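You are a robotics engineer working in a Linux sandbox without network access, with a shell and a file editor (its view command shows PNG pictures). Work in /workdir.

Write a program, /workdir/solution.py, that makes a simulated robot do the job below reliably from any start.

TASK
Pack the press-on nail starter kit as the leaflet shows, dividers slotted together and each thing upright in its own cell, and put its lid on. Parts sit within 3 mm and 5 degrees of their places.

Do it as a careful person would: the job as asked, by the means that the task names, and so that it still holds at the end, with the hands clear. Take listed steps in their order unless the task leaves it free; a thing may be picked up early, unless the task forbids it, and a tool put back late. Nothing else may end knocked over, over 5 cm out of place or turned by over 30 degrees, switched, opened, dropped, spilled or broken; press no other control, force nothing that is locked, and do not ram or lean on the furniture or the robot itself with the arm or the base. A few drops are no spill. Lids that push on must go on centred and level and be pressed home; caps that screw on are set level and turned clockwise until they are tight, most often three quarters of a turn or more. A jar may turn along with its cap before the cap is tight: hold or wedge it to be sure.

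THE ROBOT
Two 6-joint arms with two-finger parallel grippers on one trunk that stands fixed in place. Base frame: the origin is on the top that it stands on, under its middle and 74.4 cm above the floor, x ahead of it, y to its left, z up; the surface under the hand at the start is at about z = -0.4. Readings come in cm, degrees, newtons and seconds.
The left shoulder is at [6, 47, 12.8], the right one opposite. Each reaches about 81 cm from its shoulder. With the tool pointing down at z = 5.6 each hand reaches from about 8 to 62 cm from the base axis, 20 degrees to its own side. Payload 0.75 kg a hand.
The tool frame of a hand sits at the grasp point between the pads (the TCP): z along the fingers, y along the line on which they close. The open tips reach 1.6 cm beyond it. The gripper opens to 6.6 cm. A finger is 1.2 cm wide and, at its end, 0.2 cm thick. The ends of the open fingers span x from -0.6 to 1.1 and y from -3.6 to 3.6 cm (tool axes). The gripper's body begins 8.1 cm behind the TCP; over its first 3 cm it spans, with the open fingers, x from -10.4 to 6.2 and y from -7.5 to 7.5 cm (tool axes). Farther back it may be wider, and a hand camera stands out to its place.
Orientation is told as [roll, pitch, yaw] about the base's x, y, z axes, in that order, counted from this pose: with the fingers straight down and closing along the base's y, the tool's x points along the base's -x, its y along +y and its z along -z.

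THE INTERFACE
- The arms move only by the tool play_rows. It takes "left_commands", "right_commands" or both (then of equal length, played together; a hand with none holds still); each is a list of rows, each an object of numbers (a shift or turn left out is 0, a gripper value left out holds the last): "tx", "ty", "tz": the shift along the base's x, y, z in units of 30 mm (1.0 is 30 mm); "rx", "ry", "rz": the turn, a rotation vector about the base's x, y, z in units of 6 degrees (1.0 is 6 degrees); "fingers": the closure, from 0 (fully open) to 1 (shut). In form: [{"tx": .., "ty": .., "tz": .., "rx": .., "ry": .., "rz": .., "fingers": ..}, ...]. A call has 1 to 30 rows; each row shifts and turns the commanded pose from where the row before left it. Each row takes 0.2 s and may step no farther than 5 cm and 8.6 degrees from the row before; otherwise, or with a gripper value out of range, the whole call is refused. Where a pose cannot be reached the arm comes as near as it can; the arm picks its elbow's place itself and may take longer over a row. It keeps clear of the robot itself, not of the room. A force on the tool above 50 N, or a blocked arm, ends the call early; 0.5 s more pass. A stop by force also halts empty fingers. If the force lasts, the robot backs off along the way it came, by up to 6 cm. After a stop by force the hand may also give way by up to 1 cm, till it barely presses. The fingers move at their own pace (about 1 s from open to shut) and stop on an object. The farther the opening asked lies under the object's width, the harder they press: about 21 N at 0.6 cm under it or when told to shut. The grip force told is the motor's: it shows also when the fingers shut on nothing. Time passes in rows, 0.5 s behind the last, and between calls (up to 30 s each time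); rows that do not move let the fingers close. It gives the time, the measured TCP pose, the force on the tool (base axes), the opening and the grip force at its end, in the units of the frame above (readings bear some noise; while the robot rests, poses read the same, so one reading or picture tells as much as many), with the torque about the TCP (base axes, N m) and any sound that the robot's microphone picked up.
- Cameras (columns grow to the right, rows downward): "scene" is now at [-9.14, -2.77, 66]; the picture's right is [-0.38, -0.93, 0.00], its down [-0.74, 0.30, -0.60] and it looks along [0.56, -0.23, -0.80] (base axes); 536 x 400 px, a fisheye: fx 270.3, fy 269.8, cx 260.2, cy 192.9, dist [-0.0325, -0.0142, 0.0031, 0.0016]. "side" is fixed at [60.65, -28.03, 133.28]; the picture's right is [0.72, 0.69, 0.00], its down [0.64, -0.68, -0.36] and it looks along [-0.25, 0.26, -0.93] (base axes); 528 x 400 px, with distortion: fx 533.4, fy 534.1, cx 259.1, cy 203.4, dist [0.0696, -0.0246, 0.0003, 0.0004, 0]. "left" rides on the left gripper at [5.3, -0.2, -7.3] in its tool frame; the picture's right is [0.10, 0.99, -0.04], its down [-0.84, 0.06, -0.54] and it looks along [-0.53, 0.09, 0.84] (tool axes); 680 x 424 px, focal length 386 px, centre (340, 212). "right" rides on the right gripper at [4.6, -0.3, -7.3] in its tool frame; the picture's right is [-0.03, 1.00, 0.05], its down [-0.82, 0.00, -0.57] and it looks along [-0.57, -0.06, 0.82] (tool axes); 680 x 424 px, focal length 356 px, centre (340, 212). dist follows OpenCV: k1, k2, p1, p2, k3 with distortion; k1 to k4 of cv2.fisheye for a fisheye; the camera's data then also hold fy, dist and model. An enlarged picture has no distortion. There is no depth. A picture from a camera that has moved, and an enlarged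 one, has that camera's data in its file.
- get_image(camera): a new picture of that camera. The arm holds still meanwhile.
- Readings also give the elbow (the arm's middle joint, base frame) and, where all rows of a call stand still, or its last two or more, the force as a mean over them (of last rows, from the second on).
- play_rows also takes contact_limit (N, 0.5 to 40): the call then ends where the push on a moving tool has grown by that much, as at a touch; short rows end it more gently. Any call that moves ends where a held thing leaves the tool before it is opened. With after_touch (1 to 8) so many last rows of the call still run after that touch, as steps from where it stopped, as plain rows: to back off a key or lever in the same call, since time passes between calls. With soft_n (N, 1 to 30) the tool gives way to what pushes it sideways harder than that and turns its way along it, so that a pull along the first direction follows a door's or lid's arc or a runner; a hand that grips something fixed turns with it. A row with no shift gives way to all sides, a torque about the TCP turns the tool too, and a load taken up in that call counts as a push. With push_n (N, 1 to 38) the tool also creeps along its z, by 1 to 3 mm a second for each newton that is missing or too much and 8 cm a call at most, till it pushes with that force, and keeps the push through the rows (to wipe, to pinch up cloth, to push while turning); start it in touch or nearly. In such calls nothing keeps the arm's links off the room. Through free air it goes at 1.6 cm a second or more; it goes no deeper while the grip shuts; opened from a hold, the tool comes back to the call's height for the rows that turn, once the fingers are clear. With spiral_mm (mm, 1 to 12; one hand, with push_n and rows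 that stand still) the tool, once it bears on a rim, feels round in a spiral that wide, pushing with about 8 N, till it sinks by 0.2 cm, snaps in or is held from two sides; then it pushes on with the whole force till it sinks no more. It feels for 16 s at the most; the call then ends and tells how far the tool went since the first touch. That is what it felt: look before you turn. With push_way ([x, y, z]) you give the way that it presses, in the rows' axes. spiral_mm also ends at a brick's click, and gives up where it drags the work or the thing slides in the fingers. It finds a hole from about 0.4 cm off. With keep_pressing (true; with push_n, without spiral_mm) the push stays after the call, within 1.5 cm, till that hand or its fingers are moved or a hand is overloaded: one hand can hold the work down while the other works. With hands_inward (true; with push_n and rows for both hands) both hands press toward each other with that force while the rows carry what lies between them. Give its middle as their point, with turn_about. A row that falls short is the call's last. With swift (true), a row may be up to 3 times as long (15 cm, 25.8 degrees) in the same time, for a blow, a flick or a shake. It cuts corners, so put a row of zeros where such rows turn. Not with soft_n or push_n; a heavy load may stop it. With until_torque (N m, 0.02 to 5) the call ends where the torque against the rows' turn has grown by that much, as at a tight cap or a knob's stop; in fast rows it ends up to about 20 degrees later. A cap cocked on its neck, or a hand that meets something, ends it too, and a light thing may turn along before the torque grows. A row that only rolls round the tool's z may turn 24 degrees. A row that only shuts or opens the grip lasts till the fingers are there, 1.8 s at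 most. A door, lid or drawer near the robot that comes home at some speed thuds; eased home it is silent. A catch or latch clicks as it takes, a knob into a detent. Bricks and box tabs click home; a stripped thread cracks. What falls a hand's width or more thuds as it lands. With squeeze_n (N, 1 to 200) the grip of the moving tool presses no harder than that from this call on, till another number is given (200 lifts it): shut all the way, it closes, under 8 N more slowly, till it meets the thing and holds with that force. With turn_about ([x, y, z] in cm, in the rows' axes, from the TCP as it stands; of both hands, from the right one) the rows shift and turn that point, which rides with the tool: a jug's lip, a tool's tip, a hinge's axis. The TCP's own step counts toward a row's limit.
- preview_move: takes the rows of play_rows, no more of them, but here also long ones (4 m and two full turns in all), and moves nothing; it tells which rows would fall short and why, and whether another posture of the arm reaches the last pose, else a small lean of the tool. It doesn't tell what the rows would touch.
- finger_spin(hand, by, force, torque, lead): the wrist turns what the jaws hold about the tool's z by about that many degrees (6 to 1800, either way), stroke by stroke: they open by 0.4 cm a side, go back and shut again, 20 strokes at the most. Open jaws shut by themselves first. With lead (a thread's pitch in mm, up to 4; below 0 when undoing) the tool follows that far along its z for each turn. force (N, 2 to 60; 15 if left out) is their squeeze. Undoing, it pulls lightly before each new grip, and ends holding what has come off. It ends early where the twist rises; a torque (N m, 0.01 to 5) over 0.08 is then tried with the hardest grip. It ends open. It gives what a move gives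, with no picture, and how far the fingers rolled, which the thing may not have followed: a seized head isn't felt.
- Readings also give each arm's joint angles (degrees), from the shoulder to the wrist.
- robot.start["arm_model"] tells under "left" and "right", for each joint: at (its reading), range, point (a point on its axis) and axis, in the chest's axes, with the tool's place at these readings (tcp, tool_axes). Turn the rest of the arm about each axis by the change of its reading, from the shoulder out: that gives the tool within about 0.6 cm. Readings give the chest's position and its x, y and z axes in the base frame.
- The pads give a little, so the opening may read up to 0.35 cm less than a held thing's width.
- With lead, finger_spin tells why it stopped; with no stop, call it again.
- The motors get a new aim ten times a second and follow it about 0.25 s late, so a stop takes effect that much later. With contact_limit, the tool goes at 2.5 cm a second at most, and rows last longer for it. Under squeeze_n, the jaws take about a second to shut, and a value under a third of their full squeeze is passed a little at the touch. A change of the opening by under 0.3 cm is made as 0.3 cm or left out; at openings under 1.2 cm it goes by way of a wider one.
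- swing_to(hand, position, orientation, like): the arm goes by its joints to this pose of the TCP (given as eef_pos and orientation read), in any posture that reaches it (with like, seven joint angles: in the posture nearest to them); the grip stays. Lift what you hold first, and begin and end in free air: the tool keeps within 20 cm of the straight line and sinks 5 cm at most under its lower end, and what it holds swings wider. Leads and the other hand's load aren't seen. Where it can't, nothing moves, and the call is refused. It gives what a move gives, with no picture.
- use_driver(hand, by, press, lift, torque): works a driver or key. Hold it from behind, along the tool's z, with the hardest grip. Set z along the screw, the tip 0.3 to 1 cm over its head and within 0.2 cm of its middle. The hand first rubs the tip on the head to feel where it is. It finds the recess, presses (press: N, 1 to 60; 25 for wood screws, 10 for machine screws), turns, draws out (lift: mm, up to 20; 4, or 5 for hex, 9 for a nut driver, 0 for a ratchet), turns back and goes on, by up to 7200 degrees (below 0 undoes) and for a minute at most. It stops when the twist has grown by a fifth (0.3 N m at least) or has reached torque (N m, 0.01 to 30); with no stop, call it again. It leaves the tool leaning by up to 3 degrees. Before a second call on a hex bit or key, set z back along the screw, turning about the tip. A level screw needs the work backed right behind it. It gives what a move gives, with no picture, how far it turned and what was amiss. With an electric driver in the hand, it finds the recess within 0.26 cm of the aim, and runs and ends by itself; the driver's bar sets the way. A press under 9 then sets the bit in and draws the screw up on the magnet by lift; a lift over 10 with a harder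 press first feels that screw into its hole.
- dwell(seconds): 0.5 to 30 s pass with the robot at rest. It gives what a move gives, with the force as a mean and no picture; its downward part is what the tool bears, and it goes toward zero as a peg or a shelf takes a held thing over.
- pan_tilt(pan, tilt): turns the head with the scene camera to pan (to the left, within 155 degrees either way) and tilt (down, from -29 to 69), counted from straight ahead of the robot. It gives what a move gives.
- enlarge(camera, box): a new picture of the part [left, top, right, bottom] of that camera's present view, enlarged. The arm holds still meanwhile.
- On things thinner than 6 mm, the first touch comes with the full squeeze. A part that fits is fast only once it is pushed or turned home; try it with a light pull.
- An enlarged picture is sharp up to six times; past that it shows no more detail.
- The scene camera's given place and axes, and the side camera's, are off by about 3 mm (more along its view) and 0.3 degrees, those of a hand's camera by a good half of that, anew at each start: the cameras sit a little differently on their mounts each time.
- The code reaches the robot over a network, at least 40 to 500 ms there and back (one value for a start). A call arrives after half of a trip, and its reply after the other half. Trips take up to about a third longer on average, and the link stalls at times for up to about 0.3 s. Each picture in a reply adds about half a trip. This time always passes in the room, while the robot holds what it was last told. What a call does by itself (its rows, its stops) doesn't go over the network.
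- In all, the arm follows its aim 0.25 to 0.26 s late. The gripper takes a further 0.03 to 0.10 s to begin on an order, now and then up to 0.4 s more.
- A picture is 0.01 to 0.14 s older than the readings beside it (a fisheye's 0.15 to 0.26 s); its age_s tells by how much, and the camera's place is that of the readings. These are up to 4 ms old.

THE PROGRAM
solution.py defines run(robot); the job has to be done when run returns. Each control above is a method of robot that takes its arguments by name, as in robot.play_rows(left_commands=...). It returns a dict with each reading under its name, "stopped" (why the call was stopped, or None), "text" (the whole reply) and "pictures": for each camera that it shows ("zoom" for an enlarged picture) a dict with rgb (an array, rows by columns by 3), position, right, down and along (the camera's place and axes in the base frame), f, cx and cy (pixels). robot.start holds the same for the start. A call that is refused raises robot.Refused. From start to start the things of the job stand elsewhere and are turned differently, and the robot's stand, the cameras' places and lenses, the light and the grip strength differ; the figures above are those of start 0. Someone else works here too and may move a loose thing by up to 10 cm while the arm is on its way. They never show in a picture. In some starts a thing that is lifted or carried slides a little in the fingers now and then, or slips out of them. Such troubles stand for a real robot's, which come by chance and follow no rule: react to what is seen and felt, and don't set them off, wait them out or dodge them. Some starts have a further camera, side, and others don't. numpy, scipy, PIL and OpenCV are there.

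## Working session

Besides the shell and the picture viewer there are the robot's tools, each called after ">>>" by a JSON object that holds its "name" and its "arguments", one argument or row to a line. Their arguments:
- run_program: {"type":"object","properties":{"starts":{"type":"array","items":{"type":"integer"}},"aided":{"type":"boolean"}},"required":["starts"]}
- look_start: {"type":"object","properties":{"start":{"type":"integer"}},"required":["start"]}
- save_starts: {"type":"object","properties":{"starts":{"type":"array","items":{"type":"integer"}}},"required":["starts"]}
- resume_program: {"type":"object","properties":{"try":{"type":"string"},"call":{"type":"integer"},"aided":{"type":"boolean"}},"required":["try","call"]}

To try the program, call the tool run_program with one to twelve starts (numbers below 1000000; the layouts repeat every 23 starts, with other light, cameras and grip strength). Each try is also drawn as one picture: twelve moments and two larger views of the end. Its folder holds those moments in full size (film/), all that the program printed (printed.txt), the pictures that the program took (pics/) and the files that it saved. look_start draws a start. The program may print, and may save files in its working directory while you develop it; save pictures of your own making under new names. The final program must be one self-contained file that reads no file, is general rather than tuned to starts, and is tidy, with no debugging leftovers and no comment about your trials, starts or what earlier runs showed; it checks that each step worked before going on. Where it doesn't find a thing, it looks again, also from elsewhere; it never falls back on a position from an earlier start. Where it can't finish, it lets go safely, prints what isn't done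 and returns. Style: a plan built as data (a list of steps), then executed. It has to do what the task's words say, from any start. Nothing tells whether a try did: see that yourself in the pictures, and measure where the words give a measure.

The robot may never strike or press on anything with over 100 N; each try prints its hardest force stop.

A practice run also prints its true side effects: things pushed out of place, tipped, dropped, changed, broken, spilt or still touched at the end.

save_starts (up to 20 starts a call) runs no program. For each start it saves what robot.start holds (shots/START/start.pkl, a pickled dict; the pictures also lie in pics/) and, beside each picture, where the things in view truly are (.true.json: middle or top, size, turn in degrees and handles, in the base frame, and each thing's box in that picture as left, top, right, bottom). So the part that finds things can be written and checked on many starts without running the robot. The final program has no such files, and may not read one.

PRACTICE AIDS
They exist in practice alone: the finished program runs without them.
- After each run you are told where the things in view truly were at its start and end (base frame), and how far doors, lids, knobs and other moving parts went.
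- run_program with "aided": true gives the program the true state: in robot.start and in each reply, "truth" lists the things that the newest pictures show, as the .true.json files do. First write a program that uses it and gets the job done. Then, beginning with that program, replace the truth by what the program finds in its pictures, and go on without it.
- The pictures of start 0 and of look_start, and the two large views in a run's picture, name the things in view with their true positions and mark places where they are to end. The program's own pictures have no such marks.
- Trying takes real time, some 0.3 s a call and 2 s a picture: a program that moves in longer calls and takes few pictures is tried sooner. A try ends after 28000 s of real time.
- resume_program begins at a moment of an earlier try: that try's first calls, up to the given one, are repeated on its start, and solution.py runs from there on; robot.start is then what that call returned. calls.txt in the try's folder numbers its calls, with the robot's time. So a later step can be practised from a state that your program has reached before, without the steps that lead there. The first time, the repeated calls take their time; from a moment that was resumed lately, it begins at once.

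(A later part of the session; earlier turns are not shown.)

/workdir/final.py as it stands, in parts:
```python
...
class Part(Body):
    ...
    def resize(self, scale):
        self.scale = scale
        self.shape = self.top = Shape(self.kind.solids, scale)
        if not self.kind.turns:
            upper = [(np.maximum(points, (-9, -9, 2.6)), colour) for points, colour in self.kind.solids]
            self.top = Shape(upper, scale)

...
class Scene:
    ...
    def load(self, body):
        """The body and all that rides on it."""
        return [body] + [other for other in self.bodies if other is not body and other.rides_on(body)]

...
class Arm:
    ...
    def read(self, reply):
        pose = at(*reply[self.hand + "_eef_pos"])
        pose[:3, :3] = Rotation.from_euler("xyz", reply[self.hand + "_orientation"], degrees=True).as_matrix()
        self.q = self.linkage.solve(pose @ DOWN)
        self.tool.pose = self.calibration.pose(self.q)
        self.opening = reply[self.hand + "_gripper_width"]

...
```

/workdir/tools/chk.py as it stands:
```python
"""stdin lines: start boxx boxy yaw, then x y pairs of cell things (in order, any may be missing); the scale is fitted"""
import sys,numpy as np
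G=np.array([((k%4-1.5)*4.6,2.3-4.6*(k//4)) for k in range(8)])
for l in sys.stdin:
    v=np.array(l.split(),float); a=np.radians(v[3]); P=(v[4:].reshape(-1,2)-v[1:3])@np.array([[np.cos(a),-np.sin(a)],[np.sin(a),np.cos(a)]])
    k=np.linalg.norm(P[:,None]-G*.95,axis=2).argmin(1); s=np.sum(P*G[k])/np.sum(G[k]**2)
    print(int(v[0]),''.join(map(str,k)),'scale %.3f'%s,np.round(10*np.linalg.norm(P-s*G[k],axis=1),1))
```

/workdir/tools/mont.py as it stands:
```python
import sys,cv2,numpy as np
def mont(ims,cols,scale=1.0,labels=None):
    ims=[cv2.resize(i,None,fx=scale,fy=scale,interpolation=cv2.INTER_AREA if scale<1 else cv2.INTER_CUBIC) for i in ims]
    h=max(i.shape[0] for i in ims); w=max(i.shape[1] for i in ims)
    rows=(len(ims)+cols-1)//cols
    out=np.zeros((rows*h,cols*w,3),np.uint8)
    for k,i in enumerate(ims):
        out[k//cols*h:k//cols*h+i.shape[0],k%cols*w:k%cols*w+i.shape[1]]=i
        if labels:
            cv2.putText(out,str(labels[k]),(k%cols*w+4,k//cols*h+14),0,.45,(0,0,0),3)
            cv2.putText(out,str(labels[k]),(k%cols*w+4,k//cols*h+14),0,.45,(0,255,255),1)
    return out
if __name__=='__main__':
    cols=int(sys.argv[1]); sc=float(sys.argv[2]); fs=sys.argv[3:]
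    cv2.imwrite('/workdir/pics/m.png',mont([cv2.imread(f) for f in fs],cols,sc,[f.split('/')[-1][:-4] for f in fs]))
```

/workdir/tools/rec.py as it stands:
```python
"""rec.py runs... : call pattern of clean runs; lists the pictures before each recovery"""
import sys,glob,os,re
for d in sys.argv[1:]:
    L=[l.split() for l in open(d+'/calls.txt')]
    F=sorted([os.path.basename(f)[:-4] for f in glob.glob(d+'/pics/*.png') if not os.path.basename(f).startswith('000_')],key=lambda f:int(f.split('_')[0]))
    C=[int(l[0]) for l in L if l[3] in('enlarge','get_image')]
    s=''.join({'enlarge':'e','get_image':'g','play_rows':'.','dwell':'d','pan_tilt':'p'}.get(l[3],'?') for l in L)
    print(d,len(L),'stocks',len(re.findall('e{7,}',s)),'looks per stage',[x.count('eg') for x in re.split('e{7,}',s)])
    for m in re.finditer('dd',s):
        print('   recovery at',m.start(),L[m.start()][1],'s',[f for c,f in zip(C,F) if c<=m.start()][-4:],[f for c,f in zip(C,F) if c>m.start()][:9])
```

View /workdir/pics/m.png

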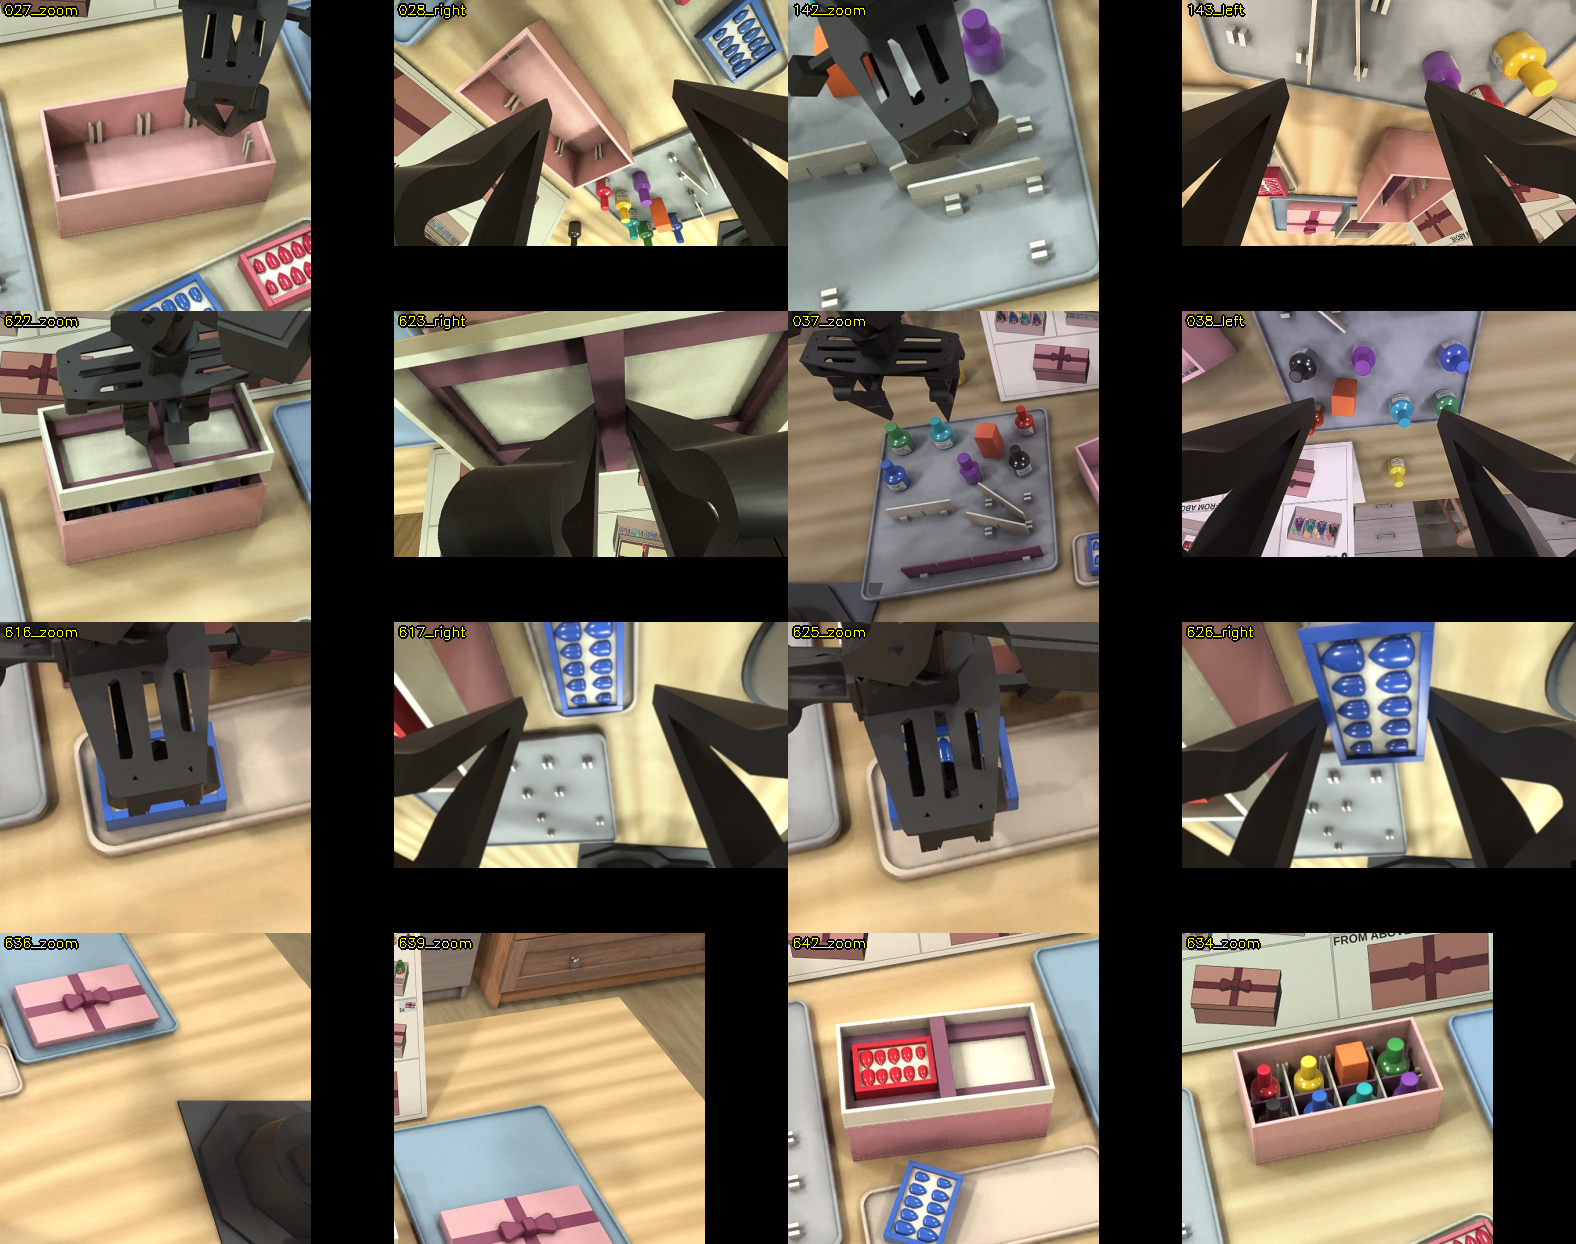

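```bash
cd /workdir && cp final.py solution.py && cp final.py final_036.py && python3 -m py_compile solution.py && tail -24 solution.py
```

```text
                return
        raise Trouble(reason)


def run(robot):
    job, plan = Job(robot), make_plan(SHORT_DIVIDERS, CELL_THINGS, CASES)
    try:
        job.survey()
        leaflet, box = job.parts["leaflet"], job.parts["box"]
        cells = read_leaflet(job.scene, job.head, leaflet, CELL_SPOTS, CELL_THINGS)
        pockets = read_leaflet(job.scene, job.head, leaflet, POCKET_SPOTS, CASES)
        for arm in reversed(job.arms):
            job.persist(job.calibrate, arm)
        job.persist(job.take_stock)
        dividers = sorted(SHORT_DIVIDERS, key=lambda name: norm(job.parts[name].middle() - box.middle()))
        plan = make_plan(dividers, cells, pockets)
        while plan:
            job.complete(plan[0])
            plan.pop(0)
    except Trouble as trouble:
        undone = [step.part for stage in plan for step in stage if not job.is_done(step, 0.3)]
        print(f"Stopped because {trouble}. Not packed: {', '.join(undone)}.")
        with contextlib.suppress(Trouble):
            job.persist(job.put_aside)
```

>>> {"name": "run_program", "arguments": {
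  "starts": [180,181,182,183,184,185,186,187,188,196]
}}

```text
start 180: the program ran to its end; ended at 807 s after 646 calls; force stops 0; side effects: none; picture: runs/036_start180/film.png
truly, at the start (base frame, cm): starter kit box middle [33.5, -2.7, 3.0], turned -108.0 degrees; long divider middle [25.8, 22.5, 1.9], turned 81.0 degrees; short divider middle [30.4, 17.3, 1.9], turned 78.0 degrees; upper tier middle [22.3, -27.4, 1.9], turned -96.0 degrees; short divider middle [35.8, 28.0, 1.9], turned -99.0 degrees; short divider middle [35.1, 18.0, 1.9], turned 90.0 degrees; bow lid middle [36.8, -28.0, 2.3], turned -99.0 degrees; mini glue bottle middle [45.7, 11.9, 3.0], turned -99.0 degrees; mini oil bottle middle [42.8, 24.3, 3.0], turned -105.0 degrees; mini buffer block middle [40.6, 20.7, 3.0], turned -32.0 degrees; mini lotion bottle middle [48.2, 19.3, 3.0], turned 121.0 degrees; base coat bottle middle [39.3, 13.0, 3.0], turned 16.0 degrees; top coat bottle middle [42.3, 30.9, 3.0], turned -99.0 degrees; mini remover bottle middle [47.6, 23.8, 3.0], turned -99.0 degrees; glitter vial middle [58.3, 19.4, 2.4], turned -96.0 degrees; nail case middle [21.1, 3.7, 1.4], turned 89.0 degrees
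truly, at the end (base frame, cm): starter kit box middle [33.8, -3.0, 3.0], turned -109.0 degrees; long divider middle [33.8, -3.1, 1.7], turned 71.0 degrees; short divider middle [33.8, -3.1, 1.7], turned -19.0 degrees; upper tier middle [33.8, -3.0, 7.1], turned -109.0 degrees; short divider middle [35.2, 1.0, 1.7], turned 161.0 degrees; short divider middle [32.4, -7.2, 1.7], turned -19.0 degrees; bow lid middle [33.9, -3.0, 8.7], turned 71.0 degrees; mini glue bottle middle [38.0, 2.5, 2.8], turned -73.0 degrees; mini oil bottle middle [36.5, -1.7, 2.8], turned -139.0 degrees; mini buffer block middle [35.0, -5.8, 2.8], turned -109.0 degrees; mini lotion bottle middle [33.7, -9.9, 2.8], turned 57.0 degrees; base coat bottle middle [34.0, 3.7, 2.8], turned -3.0 degrees; top coat bottle middle [32.5, -0.3, 2.8], turned -119.0 degrees; mini remover bottle middle [31.1, -4.4, 2.8], turned -118.0 degrees; glitter vial middle [29.5, -8.4, 2.8], turned -129.0 degrees; nail case middle [35.2, 1.0, 7.3], turned -109.0 degrees

start 181: the program ran to its end; ended at 973 s after 662 calls; force stops 0; side effects: none; picture: runs/036_start181/film.png
truly, at the start (base frame, cm): starter kit box middle [30.6, 0.7, 3.0], turned -93.0 degrees; long divider middle [17.3, 22.9, 1.9], turned 99.0 degrees; short divider middle [21.8, 20.2, 1.9], turned 97.0 degrees; upper tier middle [38.9, -24.1, 1.9], turned 104.0 degrees; short divider middle [24.4, 32.2, 1.9], turned -85.0 degrees; short divider middle [25.5, 20.5, 1.9], turned 95.0 degrees; bow lid middle [26.1, -24.7, 2.3], turned 99.0 degrees; mini glue bottle middle [38.6, 18.7, 3.1], turned -85.0 degrees; mini oil bottle middle [48.5, 30.0, 2.5], turned 175.0 degrees; mini buffer block middle [29.8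, 27.6, 3.1], turned -69.0 degrees; mini lotion bottle middle [36.8, 37.4, 3.1], turned -85.0 degrees; base coat bottle middle [31.1, 18.3, 3.1], turned 26.0 degrees; top coat bottle middle [30.2, 36.8, 3.1], turned -85.0 degrees; mini remover bottle middle [37.4, 31.1, 3.1], turned -85.0 degrees; glitter vial middle [39.6, 23.8, 3.1], turned -35.0 degrees; nail case middle [17.8, 5.5, 1.3], turned -83.0 degrees
truly, at the end (base frame, cm): starter kit box middle [30.9, 0.3, 3.0], turned -93.0 degrees; long divider middle [31.0, 0.3, 1.7], turned 87.0 degrees; short divider middle [30.7, -4.1, 1.7], turned -3.0 degrees; upper tier middle [30.9, 0.4, 7.3], turned 87.0 degrees; short divider middle [31.3, 4.8, 1.7], turned 177.0 degrees; short divider middle [31.0, 0.3, 1.7], turned -3.0 degrees; bow lid middle [30.9, 0.4, 8.9], turned -93.0 degrees; mini glue bottle middle [33.7, 6.9, 2.9], turned -88.0 degrees; mini oil bottle middle [33.4, 2.5, 2.9], turned 81.0 degrees; mini buffer block middle [33.0, -2.0, 2.9], turned -93.0 degrees; mini lotion bottle middle [32.7, -6.5, 2.9], turned -164.0 degrees; base coat bottle middle [29.1, 7.1, 2.9], turned -22.0 degrees; top coat bottle middle [28.9, 2.7, 2.9], turned -89.0 degrees; mini remover bottle middle [28.6, -1.8, 2.9], turned -87.0 degrees; glitter vial middle [28.3, -6.3, 2.9], turned -38.0 degrees; nail case middle [31.2, 4.7, 7.5], turned -93.0 degrees

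start 182: the program ran to its end; ended at 752 s after 605 calls; force stops 0; side effects: none; picture: runs/036_start182/film.png
truly, at the start (base frame, cm): starter kit box middle [26.1, -1.8, 2.9], turned -102.0 degrees; long divider middle [13.5, 21.0, 1.8], turned 91.0 degrees; short divider middle [19.5, 16.2, 1.8], turned 88.0 degrees; upper tier middle [32.9, -24.6, 1.8], turned 91.0 degrees; short divider middle [22.6, 28.7, 1.8], turned -89.0 degrees; short divider middle [24.4, 16.9, 1.8], turned 89.0 degrees; bow lid middle [20.5, -26.8, 2.2], turned 91.0 degrees; mini glue bottle middle [36.0, 14.0, 3.0], turned -89.0 degrees; mini oil bottle middle [45.1, 24.4, 2.4], turned 114.0 degrees; mini buffer block middle [35.8, 18.8, 3.0], turned 112.0 degrees; mini lotion bottle middle [35.5, 33.0, 3.0], turned -89.0 degrees; base coat bottle middle [28.6, 14.6, 3.0], turned -141.0 degrees; top coat bottle middle [28.8, 32.9, 3.0], turned -89.0 degrees; mini remover bottle middle [35.7, 26.7, 3.0], turned -89.0 degrees; glitter vial middle [29.3, 19.9, 3.0], turned -100.0 degrees; nail case middle [12.1, -7.8, 1.2], turned 92.0 degrees
truly, at the end (base frame, cm): starter kit box middle [26.5, -2.0, 2.9], turned -103.0 degrees; long divider middle [26.5, -2.0, 1.6], turned 77.0 degrees; short divider middle [25.6, -6.5, 1.6], turned -13.0 degrees; upper tier middle [26.4, -2.0, 7.2], turned 77.0 degrees; short divider middle [27.5, 2.4, 1.6], turned 167.0 degrees; short divider middle [26.5, -2.0, 1.6], turned -13.0 degrees; bow lid middle [26.4, -2.0, 8.9], turned -103.0 degrees; mini glue bottle middle [30.4, 4.2, 2.8], turned -102.0 degrees; mini buffer block middle [28.2, -4.8, 2.8], turned 77.0 degrees; base coat bottle middle [25.8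, 5.2, 2.8], turned 161.0 degrees; top coat bottle middle [24.9, 0.8, 2.8], turned -86.0 degrees; mini remover bottle middle [23.8, -3.7, 2.8], turned -101.0 degrees; glitter vial middle [22.8, -8.1, 2.8], turned -53.0 degrees; nail case middle [27.4, 2.3, 7.4], turned -103.0 degrees; nail case middle [25.5, -6.3, 7.4], turned -103.0 degrees; kit tops tray middle [27.4, -26.7, 0.3], turned -89.0 degrees

start 183: the program ran to its end; ended at 825 s after 599 calls; force stops 0; side effects: none; picture: runs/036_start183/film.png
truly, at the start (base frame, cm): starter kit box middle [30.6, 1.2, 2.3], turned -109.0 degrees; long divider middle [24.5, 24.3, 1.3], turned 77.0 degrees; short divider middle [29.4, 17.0, 1.3], turned -78.0 degrees; upper tier middle [33.5, -27.1, 1.3], turned 83.0 degrees; short divider middle [34.6, 29.2, 1.3], turned -103.0 degrees; short divider middle [32.1, 18.2, 1.3], turned 97.0 degrees; bow lid middle [17.8, -25.7, 1.7], turned 82.0 degrees; mini glue bottle middle [43.5, 12.8, 2.4], turned -103.0 degrees; mini oil bottle middle [39.1, 25.1, 2.4], turned -91.0 degrees; mini buffer block middle [36.1, 14.8, 2.4], turned -39.0 degrees; mini lotion bottle middle [47.4, 30.3, 2.4], turned -103.0 degrees; base coat bottle middle [38.4, 18.5, 2.4], turned -25.0 degrees; top coat bottle middle [41.2, 31.6, 2.4], turned -103.0 degrees; mini remover bottle middle [46.6, 19.6, 2.4], turned -174.0 degrees; glitter vial middle [55.6, 19.1, 1.8], turned 100.0 degrees; nail case middle [17.2, -3.2, 0.7], turned 78.0 degrees
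truly, at the end (base frame, cm): starter kit box middle [31.6, 0.3, 2.3], turned -111.0 degrees; long divider middle [31.6, 0.3, 1.1], turned 69.0 degrees; upper tier middle [31.6, 0.4, 6.4], turned 69.0 degrees; short divider middle [33.1, 4.3, 1.1], turned 159.0 degrees; short divider middle [30.1, -3.7, 1.1], turned -21.0 degrees; bow lid middle [31.5, 0.4, 8.0], turned -111.0 degrees; mini glue bottle middle [36.0, 5.6, 2.2], turned -124.0 degrees; mini oil bottle middle [34.4, 1.5, 2.2], turned -97.0 degrees; mini buffer block middle [32.8, -2.4, 2.2], turned -21.0 degrees; mini lotion bottle middle [31.3, -6.5, 2.2], turned 177.0 degrees; base coat bottle middle [31.9, 7.0, 2.2], turned -91.0 degrees; top coat bottle middle [30.4, 3.1, 2.2], turned -108.0 degrees; mini remover bottle middle [28.9, -0.9, 2.2], turned 179.0 degrees; glitter vial middle [27.3, -5.0, 2.2], turned 49.0 degrees; nail case middle [33.1, 4.3, 6.6], turned -111.0 degrees; nail case middle [30.1, -3.6, 6.6], turned -111.0 degrees

start 184: the program ran to its end; ended at 779 s after 620 calls; force stops 0; side effects: none; picture: runs/036_start184/film.png
truly, at the start (base frame, cm): starter kit box middle [34.3, 2.1, 2.7], turned -92.0 degrees; long divider middle [28.4, 27.1, 1.7], turned 65.0 degrees; short divider middle [31.6, 21.0, 1.7], turned -74.0 degrees; upper tier middle [20.2, -21.1, 1.6], turned 85.0 degrees; short divider middle [38.6, 30.9, 1.7], turned -104.0 degrees; short divider middle [35.9, 20.0, 1.7], turned 76.0 degrees; bow lid middle [32.5, -25.5, 2.0], turned 76.0 degrees; mini glue bottle middle [47.2, 14.2, 2.7], turned -104.0 degrees; mini oil bottle middle [45.1, 24.8, 2.7], turned -123.0 degrees; mini buffer block middle [39.6, 23.1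, 2.7], turned -14.0 degrees; mini lotion bottle middle [51.5, 31.8, 2.7], turned -104.0 degrees; base coat bottle middle [39.4, 16.9, 2.7], turned -102.0 degrees; top coat bottle middle [60.9, 21.2, 2.2], turned -153.0 degrees; mini remover bottle middle [50.1, 25.9, 2.7], turned -104.0 degrees; glitter vial middle [48.7, 19.6, 2.7], turned -119.0 degrees; nail case middle [21.6, 11.1, 1.1], turned 74.0 degrees
truly, at the end (base frame, cm): starter kit box middle [34.7, 1.9, 2.7], turned -92.0 degrees; long divider middle [34.7, 1.9, 1.5], turned 88.0 degrees; short divider middle [34.6, -2.4, 1.5], turned -2.0 degrees; upper tier middle [34.7, 2.0, 6.8], turned 88.0 degrees; short divider middle [34.9, 6.2, 1.5], turned 178.0 degrees; short divider middle [34.8, 1.9, 1.5], turned -2.0 degrees; bow lid middle [34.7, 2.0, 8.4], turned 88.0 degrees; mini glue bottle middle [37.1, 8.3, 2.5], turned -135.0 degrees; mini oil bottle middle [37.1, 4.0, 2.5], turned -124.0 degrees; mini buffer block middle [36.8, -0.3, 2.5], turned -2.0 degrees; mini lotion bottle middle [36.7, -4.6, 2.5], turned -147.0 degrees; base coat bottle middle [32.8, 8.4, 2.5], turned -148.0 degrees; top coat bottle middle [32.7, 4.1, 2.5], turned 115.0 degrees; mini remover bottle middle [32.6, -0.2, 2.5], turned -102.0 degrees; glitter vial middle [32.3, -4.5, 2.5], turned -120.0 degrees; nail case middle [34.9, 6.2, 7.0], turned -92.0 degrees

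start 185: the program ran to its end; ended at 880 s after 626 calls; force stops 0; side effects: none; picture: runs/036_start185/film.png
truly, at the start (base frame, cm): starter kit box middle [31.8, -2.4, 3.0], turned -100.0 degrees; long divider middle [24.6, 22.5, 2.0], turned 84.0 degrees; short divider middle [27.9, 20.9, 2.0], turned -79.0 degrees; upper tier middle [31.3, -29.6, 1.9], turned 75.0 degrees; short divider middle [35.6, 28.4, 2.0], turned -105.0 degrees; short divider middle [31.5, 17.0, 2.0], turned 73.0 degrees; bow lid middle [18.8, -25.2, 2.3], turned 87.0 degrees; mini glue bottle middle [44.2, 11.0, 3.1], turned -105.0 degrees; mini oil bottle middle [61.5, 14.8, 2.5], turned -120.0 degrees; mini buffer block middle [46.8, 17.7, 3.1], turned 68.0 degrees; mini lotion bottle middle [48.9, 29.0, 3.1], turned -105.0 degrees; base coat bottle middle [37.6, 14.6, 3.1], turned -117.0 degrees; top coat bottle middle [42.5, 30.7, 3.1], turned -105.0 degrees; mini remover bottle middle [47.3, 23.0, 3.1], turned -105.0 degrees; glitter vial middle [37.8, 19.9, 3.1], turned 155.0 degrees; nail case middle [20.0, 6.3, 1.4], turned 74.0 degrees
truly, at the end (base frame, cm): starter kit box middle [32.4, -2.7, 3.0], turned -100.0 degrees; long divider middle [32.4, -2.7, 1.8], turned 80.0 degrees; short divider middle [31.7, -7.1, 1.8], turned 170.0 degrees; upper tier middle [32.3, -2.6, 7.2], turned 80.0 degrees; short divider middle [33.2, 1.7, 1.8], turned 170.0 degrees; short divider middle [32.4, -2.7, 1.8], turned -10.0 degrees; bow lid middle [32.3, -2.7, 8.9], turned -100.0 degrees; mini glue bottle middle [35.8, 3.4, 2.9], turned -84.0 degrees; mini oil bottle middle [35.0, -0.8, 2.9], turned -86.0 degrees; mini buffer block middle [34.2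, -5.2, 2.9], turned 80.0 degrees; mini lotion bottle middle [33.5, -9.7, 2.9], turned -159.0 degrees; base coat bottle middle [31.5, 4.2, 2.9], turned -126.0 degrees; top coat bottle middle [30.6, -0.2, 2.9], turned -114.0 degrees; mini remover bottle middle [29.9, -4.5, 2.9], turned -129.0 degrees; glitter vial middle [29.1, -8.9, 2.9], turned -139.0 degrees; nail case middle [33.0, 1.6, 7.4], turned -100.0 degrees

start 186: the program ran to its end; ended at 875 s after 648 calls; force stops 0; side effects: none; picture: runs/036_start186/film.png
truly, at the start (base frame, cm): starter kit box middle [34.3, -2.4, 2.7], turned -77.0 degrees; long divider middle [16.8, 17.9, 1.7], turned 102.0 degrees; short divider middle [22.1, 14.6, 1.7], turned 102.0 degrees; upper tier middle [30.1, -32.3, 1.7], turned 106.0 degrees; short divider middle [24.1, 26.7, 1.7], turned -78.0 degrees; short divider middle [26.5, 15.5, 1.7], turned 102.0 degrees; bow lid middle [43.1, -26.6, 2.0], turned -86.0 degrees; mini glue bottle middle [39.3, 15.3, 2.8], turned -78.0 degrees; mini oil bottle middle [31.6, 25.3, 2.8], turned -73.0 degrees; mini buffer block middle [33.9, 13.5, 2.8], turned -84.0 degrees; mini lotion bottle middle [35.5, 33.2, 2.8], turned -78.0 degrees; base coat bottle middle [37.0, 19.7, 2.8], turned 137.0 degrees; top coat bottle middle [29.1, 31.8, 2.8], turned -78.0 degrees; mini remover bottle middle [30.2, 20.1, 2.8], turned -7.0 degrees; glitter vial middle [48.7, 28.0, 2.2], turned 113.0 degrees; nail case middle [19.6, -1.7, 1.1], turned 101.0 degrees
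truly, at the end (base frame, cm): starter kit box middle [35.5, -2.9, 2.7], turned -76.0 degrees; long divider middle [35.5, -3.0, 1.5], turned 104.0 degrees; short divider middle [36.6, -7.2, 1.5], turned -166.0 degrees; upper tier middle [35.5, -2.9, 6.9], turned 104.0 degrees; short divider middle [34.5, 1.3, 1.5], turned -166.0 degrees; short divider middle [35.5, -2.9, 1.5], turned -166.0 degrees; bow lid middle [35.6, -2.9, 8.5], turned -76.0 degrees; mini glue bottle middle [36.2, 4.0, 2.6], turned -64.0 degrees; mini oil bottle middle [37.2, -0.3, 2.6], turned -90.0 degrees; mini buffer block middle [38.2, -4.6, 2.6], turned -167.0 degrees; mini lotion bottle middle [39.2, -8.8, 2.6], turned -142.0 degrees; base coat bottle middle [31.9, 3.0, 2.6], turned 151.0 degrees; top coat bottle middle [32.9, -1.3, 2.6], turned -20.0 degrees; mini remover bottle middle [34.0, -5.7, 2.6], turned 66.0 degrees; glitter vial middle [35.0, -9.8, 2.6], turned 7.0 degrees; nail case middle [34.5, 1.4, 7.1], turned -76.0 degrees

start 187: the program ran to its end; ended at 881 s after 628 calls; force stops 0; side effects: none; picture: runs/036_start187/film.png
truly, at the start (base frame, cm): starter kit box middle [30.6, -0.8, 2.7], turned -94.0 degrees; long divider middle [22.1, 22.9, 1.7], turned 88.0 degrees; short divider middle [25.2, 17.3, 1.7], turned -121.0 degrees; upper tier middle [36.6, -29.0, 1.7], turned 93.0 degrees; short divider middle [30.3, 28.1, 1.7], turned -94.0 degrees; short divider middle [30.3, 18.8, 1.7], turned 72.0 degrees; bow lid middle [23.9, -30.8, 2.0], turned 87.0 degrees; mini glue bottle middle [41.6, 13.4, 2.8], turned -94.0 degrees; mini oil bottle middle [37.9, 19.6, 2.8], turned 179.0 degrees; mini buffer block middle [34.2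, 24.1, 2.8], turned 98.0 degrees; mini lotion bottle middle [42.7, 31.2, 2.8], turned -94.0 degrees; base coat bottle middle [51.1, 23.2, 2.2], turned 44.0 degrees; top coat bottle middle [36.4, 31.6, 2.8], turned -94.0 degrees; mini remover bottle middle [42.3, 25.3, 2.8], turned -94.0 degrees; glitter vial middle [36.5, 13.5, 2.8], turned -51.0 degrees; nail case middle [18.1, 3.0, 1.1], turned -87.0 degrees
truly, at the end (base frame, cm): starter kit box middle [30.9, -0.7, 2.7], turned -95.0 degrees; long divider middle [30.9, -0.7, 1.5], turned 85.0 degrees; upper tier middle [30.8, -0.8, 6.8], turned 85.0 degrees; short divider middle [31.3, 3.5, 1.5], turned 175.0 degrees; short divider middle [30.5, -5.0, 1.5], turned -5.0 degrees; bow lid middle [30.8, -0.8, 8.4], turned -94.0 degrees; mini glue bottle middle [33.7, 5.5, 2.6], turned -98.0 degrees; mini oil bottle middle [33.3, 1.2, 2.6], turned 176.0 degrees; mini buffer block middle [32.9, -3.0, 2.6], turned 85.0 degrees; mini lotion bottle middle [32.5, -7.3, 2.6], turned -159.0 degrees; base coat bottle middle [29.3, 5.8, 2.6], turned -95.0 degrees; top coat bottle middle [28.9, 1.7, 2.6], turned -98.0 degrees; mini remover bottle middle [28.6, -2.7, 2.6], turned -98.0 degrees; glitter vial middle [28.2, -7.0, 2.6], turned 4.0 degrees; nail case middle [31.2, 3.4, 7.0], turned -95.0 degrees; nail case middle [30.5, -4.9, 7.0], turned -94.0 degrees

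start 188: the program ran to its end; ended at 1007 s after 741 calls; force stops 0; side effects: none; picture: runs/036_start188/film.png
truly, at the start (base frame, cm): starter kit box middle [38.6, -7.6, 2.2], turned -89.0 degrees; long divider middle [25.4, 18.0, 1.2], turned 96.0 degrees; short divider middle [31.1, 12.6, 1.2], turned 104.0 degrees; upper tier middle [49.2, -32.9, 1.2], turned 106.0 degrees; short divider middle [33.0, 24.2, 1.2], turned -84.0 degrees; short divider middle [34.1, 12.9, 1.2], turned 96.0 degrees; bow lid middle [36.3, -38.7, 1.5], turned 92.0 degrees; mini glue bottle middle [46.7, 11.3, 2.3], turned -84.0 degrees; mini oil bottle middle [38.3, 9.7, 2.3], turned -176.0 degrees; mini buffer block middle [38.2, 19.2, 2.3], turned 51.0 degrees; mini lotion bottle middle [44.9, 29.3, 2.3], turned -84.0 degrees; base coat bottle middle [58.0, 20.2, 1.7], turned -176.0 degrees; top coat bottle middle [38.5, 28.6, 2.3], turned -84.0 degrees; mini remover bottle middle [45.5, 23.3, 2.3], turned -84.0 degrees; glitter vial middle [47.1, 17.2, 2.3], turned 93.0 degrees; nail case middle [24.5, -13.4, 0.6], turned 74.0 degrees
truly, at the end (base frame, cm): starter kit box middle [38.7, -7.1, 2.2], turned -89.0 degrees; long divider middle [38.7, -7.1, 1.0], turned 91.0 degrees; short divider middle [38.8, -11.4, 1.0], turned 1.0 degrees; upper tier middle [38.7, -7.1, 6.3], turned 91.0 degrees; short divider middle [38.7, -2.8, 1.0], turned -179.0 degrees; short divider middle [38.8, -7.1, 1.0], turned -179.0 degrees; bow lid middle [38.7, -7.0, 7.9], turned 91.0 degrees; mini glue bottle middle [40.8, -0.6, 2.1], turned -158.0 degrees; mini oil bottle middle [40.8, -5.0, 2.1], turned 140.0 degrees; mini buffer block middle [40.9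, -9.3, 2.1], turned 91.0 degrees; mini lotion bottle middle [41.0, -13.5, 2.1], turned -127.0 degrees; base coat bottle middle [36.5, -0.7, 2.1], turned -99.0 degrees; top coat bottle middle [36.5, -5.1, 2.1], turned -9.0 degrees; mini remover bottle middle [36.5, -9.4, 2.1], turned -38.0 degrees; glitter vial middle [36.6, -13.6, 2.1], turned 138.0 degrees; nail case middle [38.7, -2.7, 6.5], turned -89.0 degrees

start 196: the program ran to its end; ended at 939 s after 690 calls; force stops 0; side effects: none; picture: runs/036_start196/film.png
truly, at the start (base frame, cm): starter kit box middle [34.3, 2.7, 2.6], turned -62.0 degrees; long divider middle [19.0, 24.7, 1.6], turned 101.0 degrees; short divider middle [24.5, 22.6, 1.6], turned -103.0 degrees; upper tier middle [46.4, -23.7, 1.5], turned 104.0 degrees; short divider middle [26.5, 33.3, 1.6], turned -79.0 degrees; short divider middle [27.6, 22.5, 1.6], turned 56.0 degrees; bow lid middle [35.1, -25.6, 1.9], turned 104.0 degrees; mini glue bottle middle [41.3, 21.5, 2.7], turned -79.0 degrees; mini oil bottle middle [52.1, 35.0, 2.1], turned -88.0 degrees; mini buffer block middle [37.3, 25.9, 2.7], turned -91.0 degrees; mini lotion bottle middle [38.0, 39.4, 2.7], turned -79.0 degrees; base coat bottle middle [34.2, 21.1, 2.7], turned -56.0 degrees; top coat bottle middle [31.6, 38.2, 2.7], turned -79.0 degrees; mini remover bottle middle [39.1, 33.5, 2.7], turned -79.0 degrees; glitter vial middle [32.6, 27.9, 2.7], turned 112.0 degrees; nail case middle [22.6, -2.4, 1.0], turned -88.0 degrees
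truly, at the end (base frame, cm): starter kit box middle [34.6, 2.6, 2.6], turned -63.0 degrees; long divider middle [34.6, 2.6, 1.4], turned -63.0 degrees; short divider middle [36.6, -1.3, 1.4], turned -152.0 degrees; upper tier middle [34.5, 2.6, 6.7], turned 117.0 degrees; short divider middle [32.6, 6.4, 1.4], turned -152.0 degrees; short divider middle [34.6, 2.6, 1.4], turned 27.0 degrees; bow lid middle [34.6, 2.6, 8.4], turned 117.0 degrees; mini glue bottle middle [33.5, 9.4, 2.5], turned -52.0 degrees; mini oil bottle middle [35.5, 5.5, 2.5], turned -135.0 degrees; mini buffer block middle [37.5, 1.6, 2.5], turned -62.0 degrees; mini lotion bottle middle [39.5, -2.2, 2.5], turned -112.0 degrees; base coat bottle middle [29.7, 7.4, 2.5], turned -74.0 degrees; top coat bottle middle [31.6, 3.5, 2.5], turned -67.0 degrees; mini remover bottle middle [33.8, -0.3, 2.5], turned -23.0 degrees; glitter vial middle [35.7, -4.2, 2.5], turned -175.0 degrees; nail case middle [32.6, 6.4, 6.9], turned -63.0 degrees
```

```bash
cd /workdir && python3 tools/chk.py <<'EOF'
180 33.8 -3.0 -109 38.0 2.5 36.5 -1.7 35.0 -5.8 33.7 -9.9 34.0 3.7 32.5 -0.3 31.1 -4.4 29.5 -8.4
181 30.9 0.3 -93 33.7 6.9 33.4 2.5 33.0 -2.0 32.7 -6.5 29.1 7.1 28.9 2.7 28.6 -1.8 28.3 -6.3
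182 26.5 -2.0 -103 30.4 4.2 28.2 -4.8 25.8 5.2 24.9 0.8 23.8 -3.7 22.8 -8.1
183 31.6 0.3 -111 36.0 5.6 34.4 1.5 32.8 -2.4 31.3 -6.5 31.9 7.0 30.4 3.1 28.9 -0.9 27.3 -5.0
184 34.7 1.9 -92 37.1 8.3 37.1 4.0 36.8 -0.3 36.7 -4.6 32.8 8.4 32.7 4.1 32.6 -0.2 32.3 -4.5
185 32.4 -2.7 -100 35.8 3.4 35.0 -0.8 34.2 -5.2 33.5 -9.7 31.5 4.2 30.6 -0.2 29.9 -4.5 29.1 -8.9
186 35.5 -2.9 -76 36.2 4.0 37.2 -0.3 38.2 -4.6 39.2 -8.8 31.9 3.0 32.9 -1.3 34.0 -5.7 35.0 -9.8
187 30.9 -0.7 -95 33.7 5.5 33.3 1.2 32.9 -3.0 32.5 -7.3 29.3 5.8 28.9 1.7 28.6 -2.7 28.2 -7.0
188 38.7 -7.1 -89 40.8 -0.6 40.8 -5.0 40.9 -9.3 41.0 -13.5 36.5 -0.7 36.5 -5.1 36.5 -9.4 36.6 -13.6
196 34.6 2.6 -63 33.5 9.4 35.5 5.5 37.5 1.6 39.5 -2.2 29.7 7.4 31.6 3.5 33.8 -0.3 35.7 -4.2
EOF
wc -c runs/036_*/printed.txt | tail -1; python3 tools/rec.py runs/036_* | cut -c1-130
cat > tools/ends.py <<'EOF'
"""ends.py batch: the close views of the last stock-takings (cells, cases, lid) of each try"""
import cv2,sys,glob,os,json
sys.path.insert(0,'/workdir/tools'); from mont import mont
rows=[[],[],[]]; lab=[]
for d in sorted(glob.glob('/workdir/runs/%s_*'%sys.argv[1])):
    z=sorted(glob.glob(d+'/pics/*_zoom.png'),key=lambda f:int(os.path.basename(f).split('_')[0]))
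    idx=[i+7 for i,f in enumerate(z) if json.load(open(f[:-3]+'json'))['f']<200]
    for r,i in zip(rows,(idx[-4],idx[-2],idx[-1])): r.append(cv2.resize(cv2.imread(z[i]),(536,536))[90:430,50:490])
    lab.append(d.split('start')[1])
ims=[];L=[]
for k in range(0,len(lab),5):
    for r in rows: ims+=r[k:k+5]; L+=lab[k:k+5]
cv2.imwrite('/workdir/pics/m.png',mont(ims,5,.66,L))
EOF
python3 tools/ends.py 036
```

```text
180 01234567 scale 0.940 [0.8 0.6 1.5 0.7 1.9 0.6 0.8 1.5]
181 01234567 scale 0.974 [2.1 1.7 0.6 0.9 0.9 1.3 0.6 0.1]
182 024567 scale 0.994 [1.3 0.6 0.2 1.3 0.4 1. ]
183 01234567 scale 0.934 [1.  0.4 0.8 0.2 0.8 0.4 0.8 0.6]
184 01234567 scale 0.936 [0.3 1.7 0.4 0.8 0.4 0.8 1.3 0.3]
185 01234567 scale 0.963 [0.9 1.1 0.7 1.  1.3 0.7 0.7 0.5]
186 01234567 scale 0.955 [1.6 1.2 1.1 0.5 1.3 0.6 1.7 0.4]
187 01234567 scale 0.935 [1.  0.9 0.5 0.2 1.1 0.8 0.5 0.6]
188 01234567 scale 0.937 [0.6 0.9 0.8 0.4 0.7 1.2 1.4 0.6]
196 01234567 scale 0.944 [0.8 0.5 0.6 0.2 0.2 0.9 1.5 0.8]
0 total
runs/036_start180 646 stocks 9 looks per stage [0, 10, 6, 21, 48, 5, 12, 6, 5, 0]
   recovery at 560 696.3 s ['600_zoom', '601_right', '605_zoom', '606_left'] ['610_zoom', '611_zoom', '612_zoom', '613_zoom', '614
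runs/036_start181 662 stocks 8 looks per stage [0, 10, 6, 21, 60, 5, 12, 5, 0]
runs/036_start182 605 stocks 8 looks per stage [0, 10, 6, 21, 48, 5, 12, 5, 0]
runs/036_start183 599 stocks 8 looks per stage [0, 10, 6, 21, 48, 5, 12, 5, 0]
runs/036_start184 620 stocks 8 looks per stage [0, 10, 6, 21, 48, 5, 12, 5, 0]
runs/036_start185 626 stocks 8 looks per stage [0, 10, 6, 21, 48, 5, 12, 5, 0]
runs/036_start186 648 stocks 9 looks per stage [0, 10, 6, 28, 19, 30, 5, 12, 5, 0]
   recovery at 337 470.0 s ['368_zoom', '369_right', '372_zoom', '373_left'] ['378_zoom', '379_zoom', '380_zoom', '381_zoom', '382
runs/036_start187 628 stocks 8 looks per stage [0, 10, 6, 21, 54, 5, 12, 5, 0]
runs/036_start188 741 stocks 8 looks per stage [0, 10, 6, 31, 63, 5, 12, 5, 0]
runs/036_start196 690 stocks 8 looks per stage [0, 10, 6, 30, 54, 5, 12, 5, 0]Traceback (most recent call last):
  File "/workdir/tools/ends.py", line 8, in <module>
    for r,i in zip(rows,(idx[-4],idx[-2],idx[-1])): r.append(cv2.resize(cv2.imread(z[i]),(536,536))[90:430,50:490])
                         ~~~^^^^
IndexError: list index out of range
```

View /workdir/pics/m.png

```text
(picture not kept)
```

```bash
cd /workdir && python3 - <<'EOF'
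p='tools/ends.py'; s=open(p).read()
s=s.replace("""    idx=[i+7 for i,f in enumerate(z) if json.load(open(f[:-3]+'json'))['f']<200]""","""    K=[(lambda j:(j['f'],j['cx'],j['cy']))(json.load(open(f[:-3]+'json'))) for f in z]
    idx=[i+7 for i,k in enumerate(K) if k==K[0]]
    if d.endswith('180'): del idx[-3]""")
open(p,'w').write(s)
EOF
python3 tools/ends.py 036 && echo ok
```

```text
ok
```

View /workdir/pics/m.png

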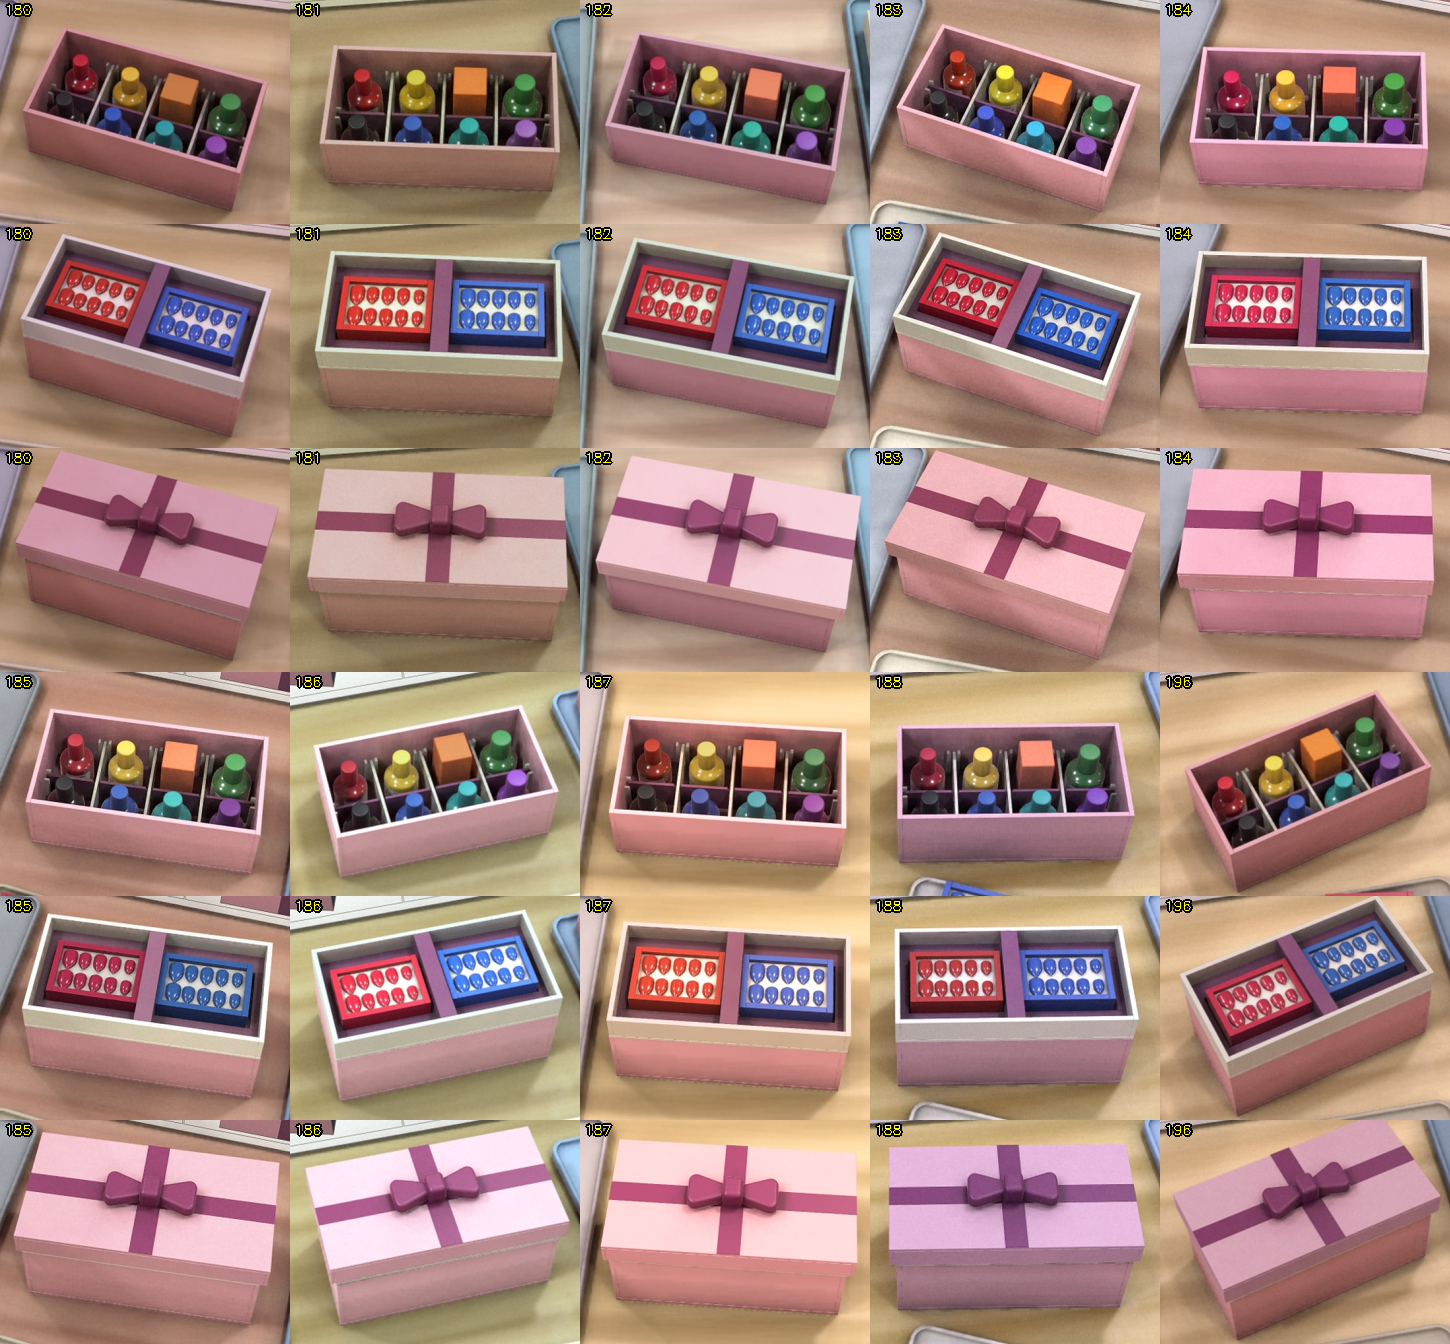

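```bash
cd /workdir/runs; ls 036_start180/pics | grep png | sed -n '/^586/,/^640/p' | tr '\n' ' '; ls 036_start180/pics | grep png | awk -F_ '$1>585 && $1<645' | tr '\n' ' '; echo; ls 036_start186/pics | grep png | awk -F_ '$1>355 && $1<410' | tr '\n' ' '; python3 ../tools/mont.py 4 0.55 036_start180/pics/{600_zoom,605_zoom,606_left,611_zoom}.png 036_start186/pics/{368_zoom,372_zoom,373_left,384_zoom}.png; cmp ../solution.py ../final_036.py && cmp ../solution.py 036_start180/solution.py && echo same
```

```text
587_zoom.png 588_right.png 590_zoom.png 591_right.png 594_zoom.png 595_right.png 600_zoom.png 601_right.png 605_zoom.png 606_left.png 610_zoom.png 611_zoom.png 612_zoom.png 613_zoom.png 614_zoom.png 615_zoom.png 616_zoom.png 617_zoom.png 619_left.png 621_zoom.png 622_left.png 629_zoom.png 630_left.png 634_zoom.png 635_left.png 638_zoom.png 639_left.png 642_zoom.png 643_left.png 
356_zoom.png 357_right.png 361_zoom.png 362_right.png 368_zoom.png 369_right.png 372_zoom.png 373_left.png 378_zoom.png 379_zoom.png 380_zoom.png 381_zoom.png 382_zoom.png 383_zoom.png 384_zoom.png 385_zoom.png 387_left.png 389_zoom.png 390_left.png 398_zoom.png 399_left.png 402_zoom.png 403_left.png 406_zoom.png 407_left.png same
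```

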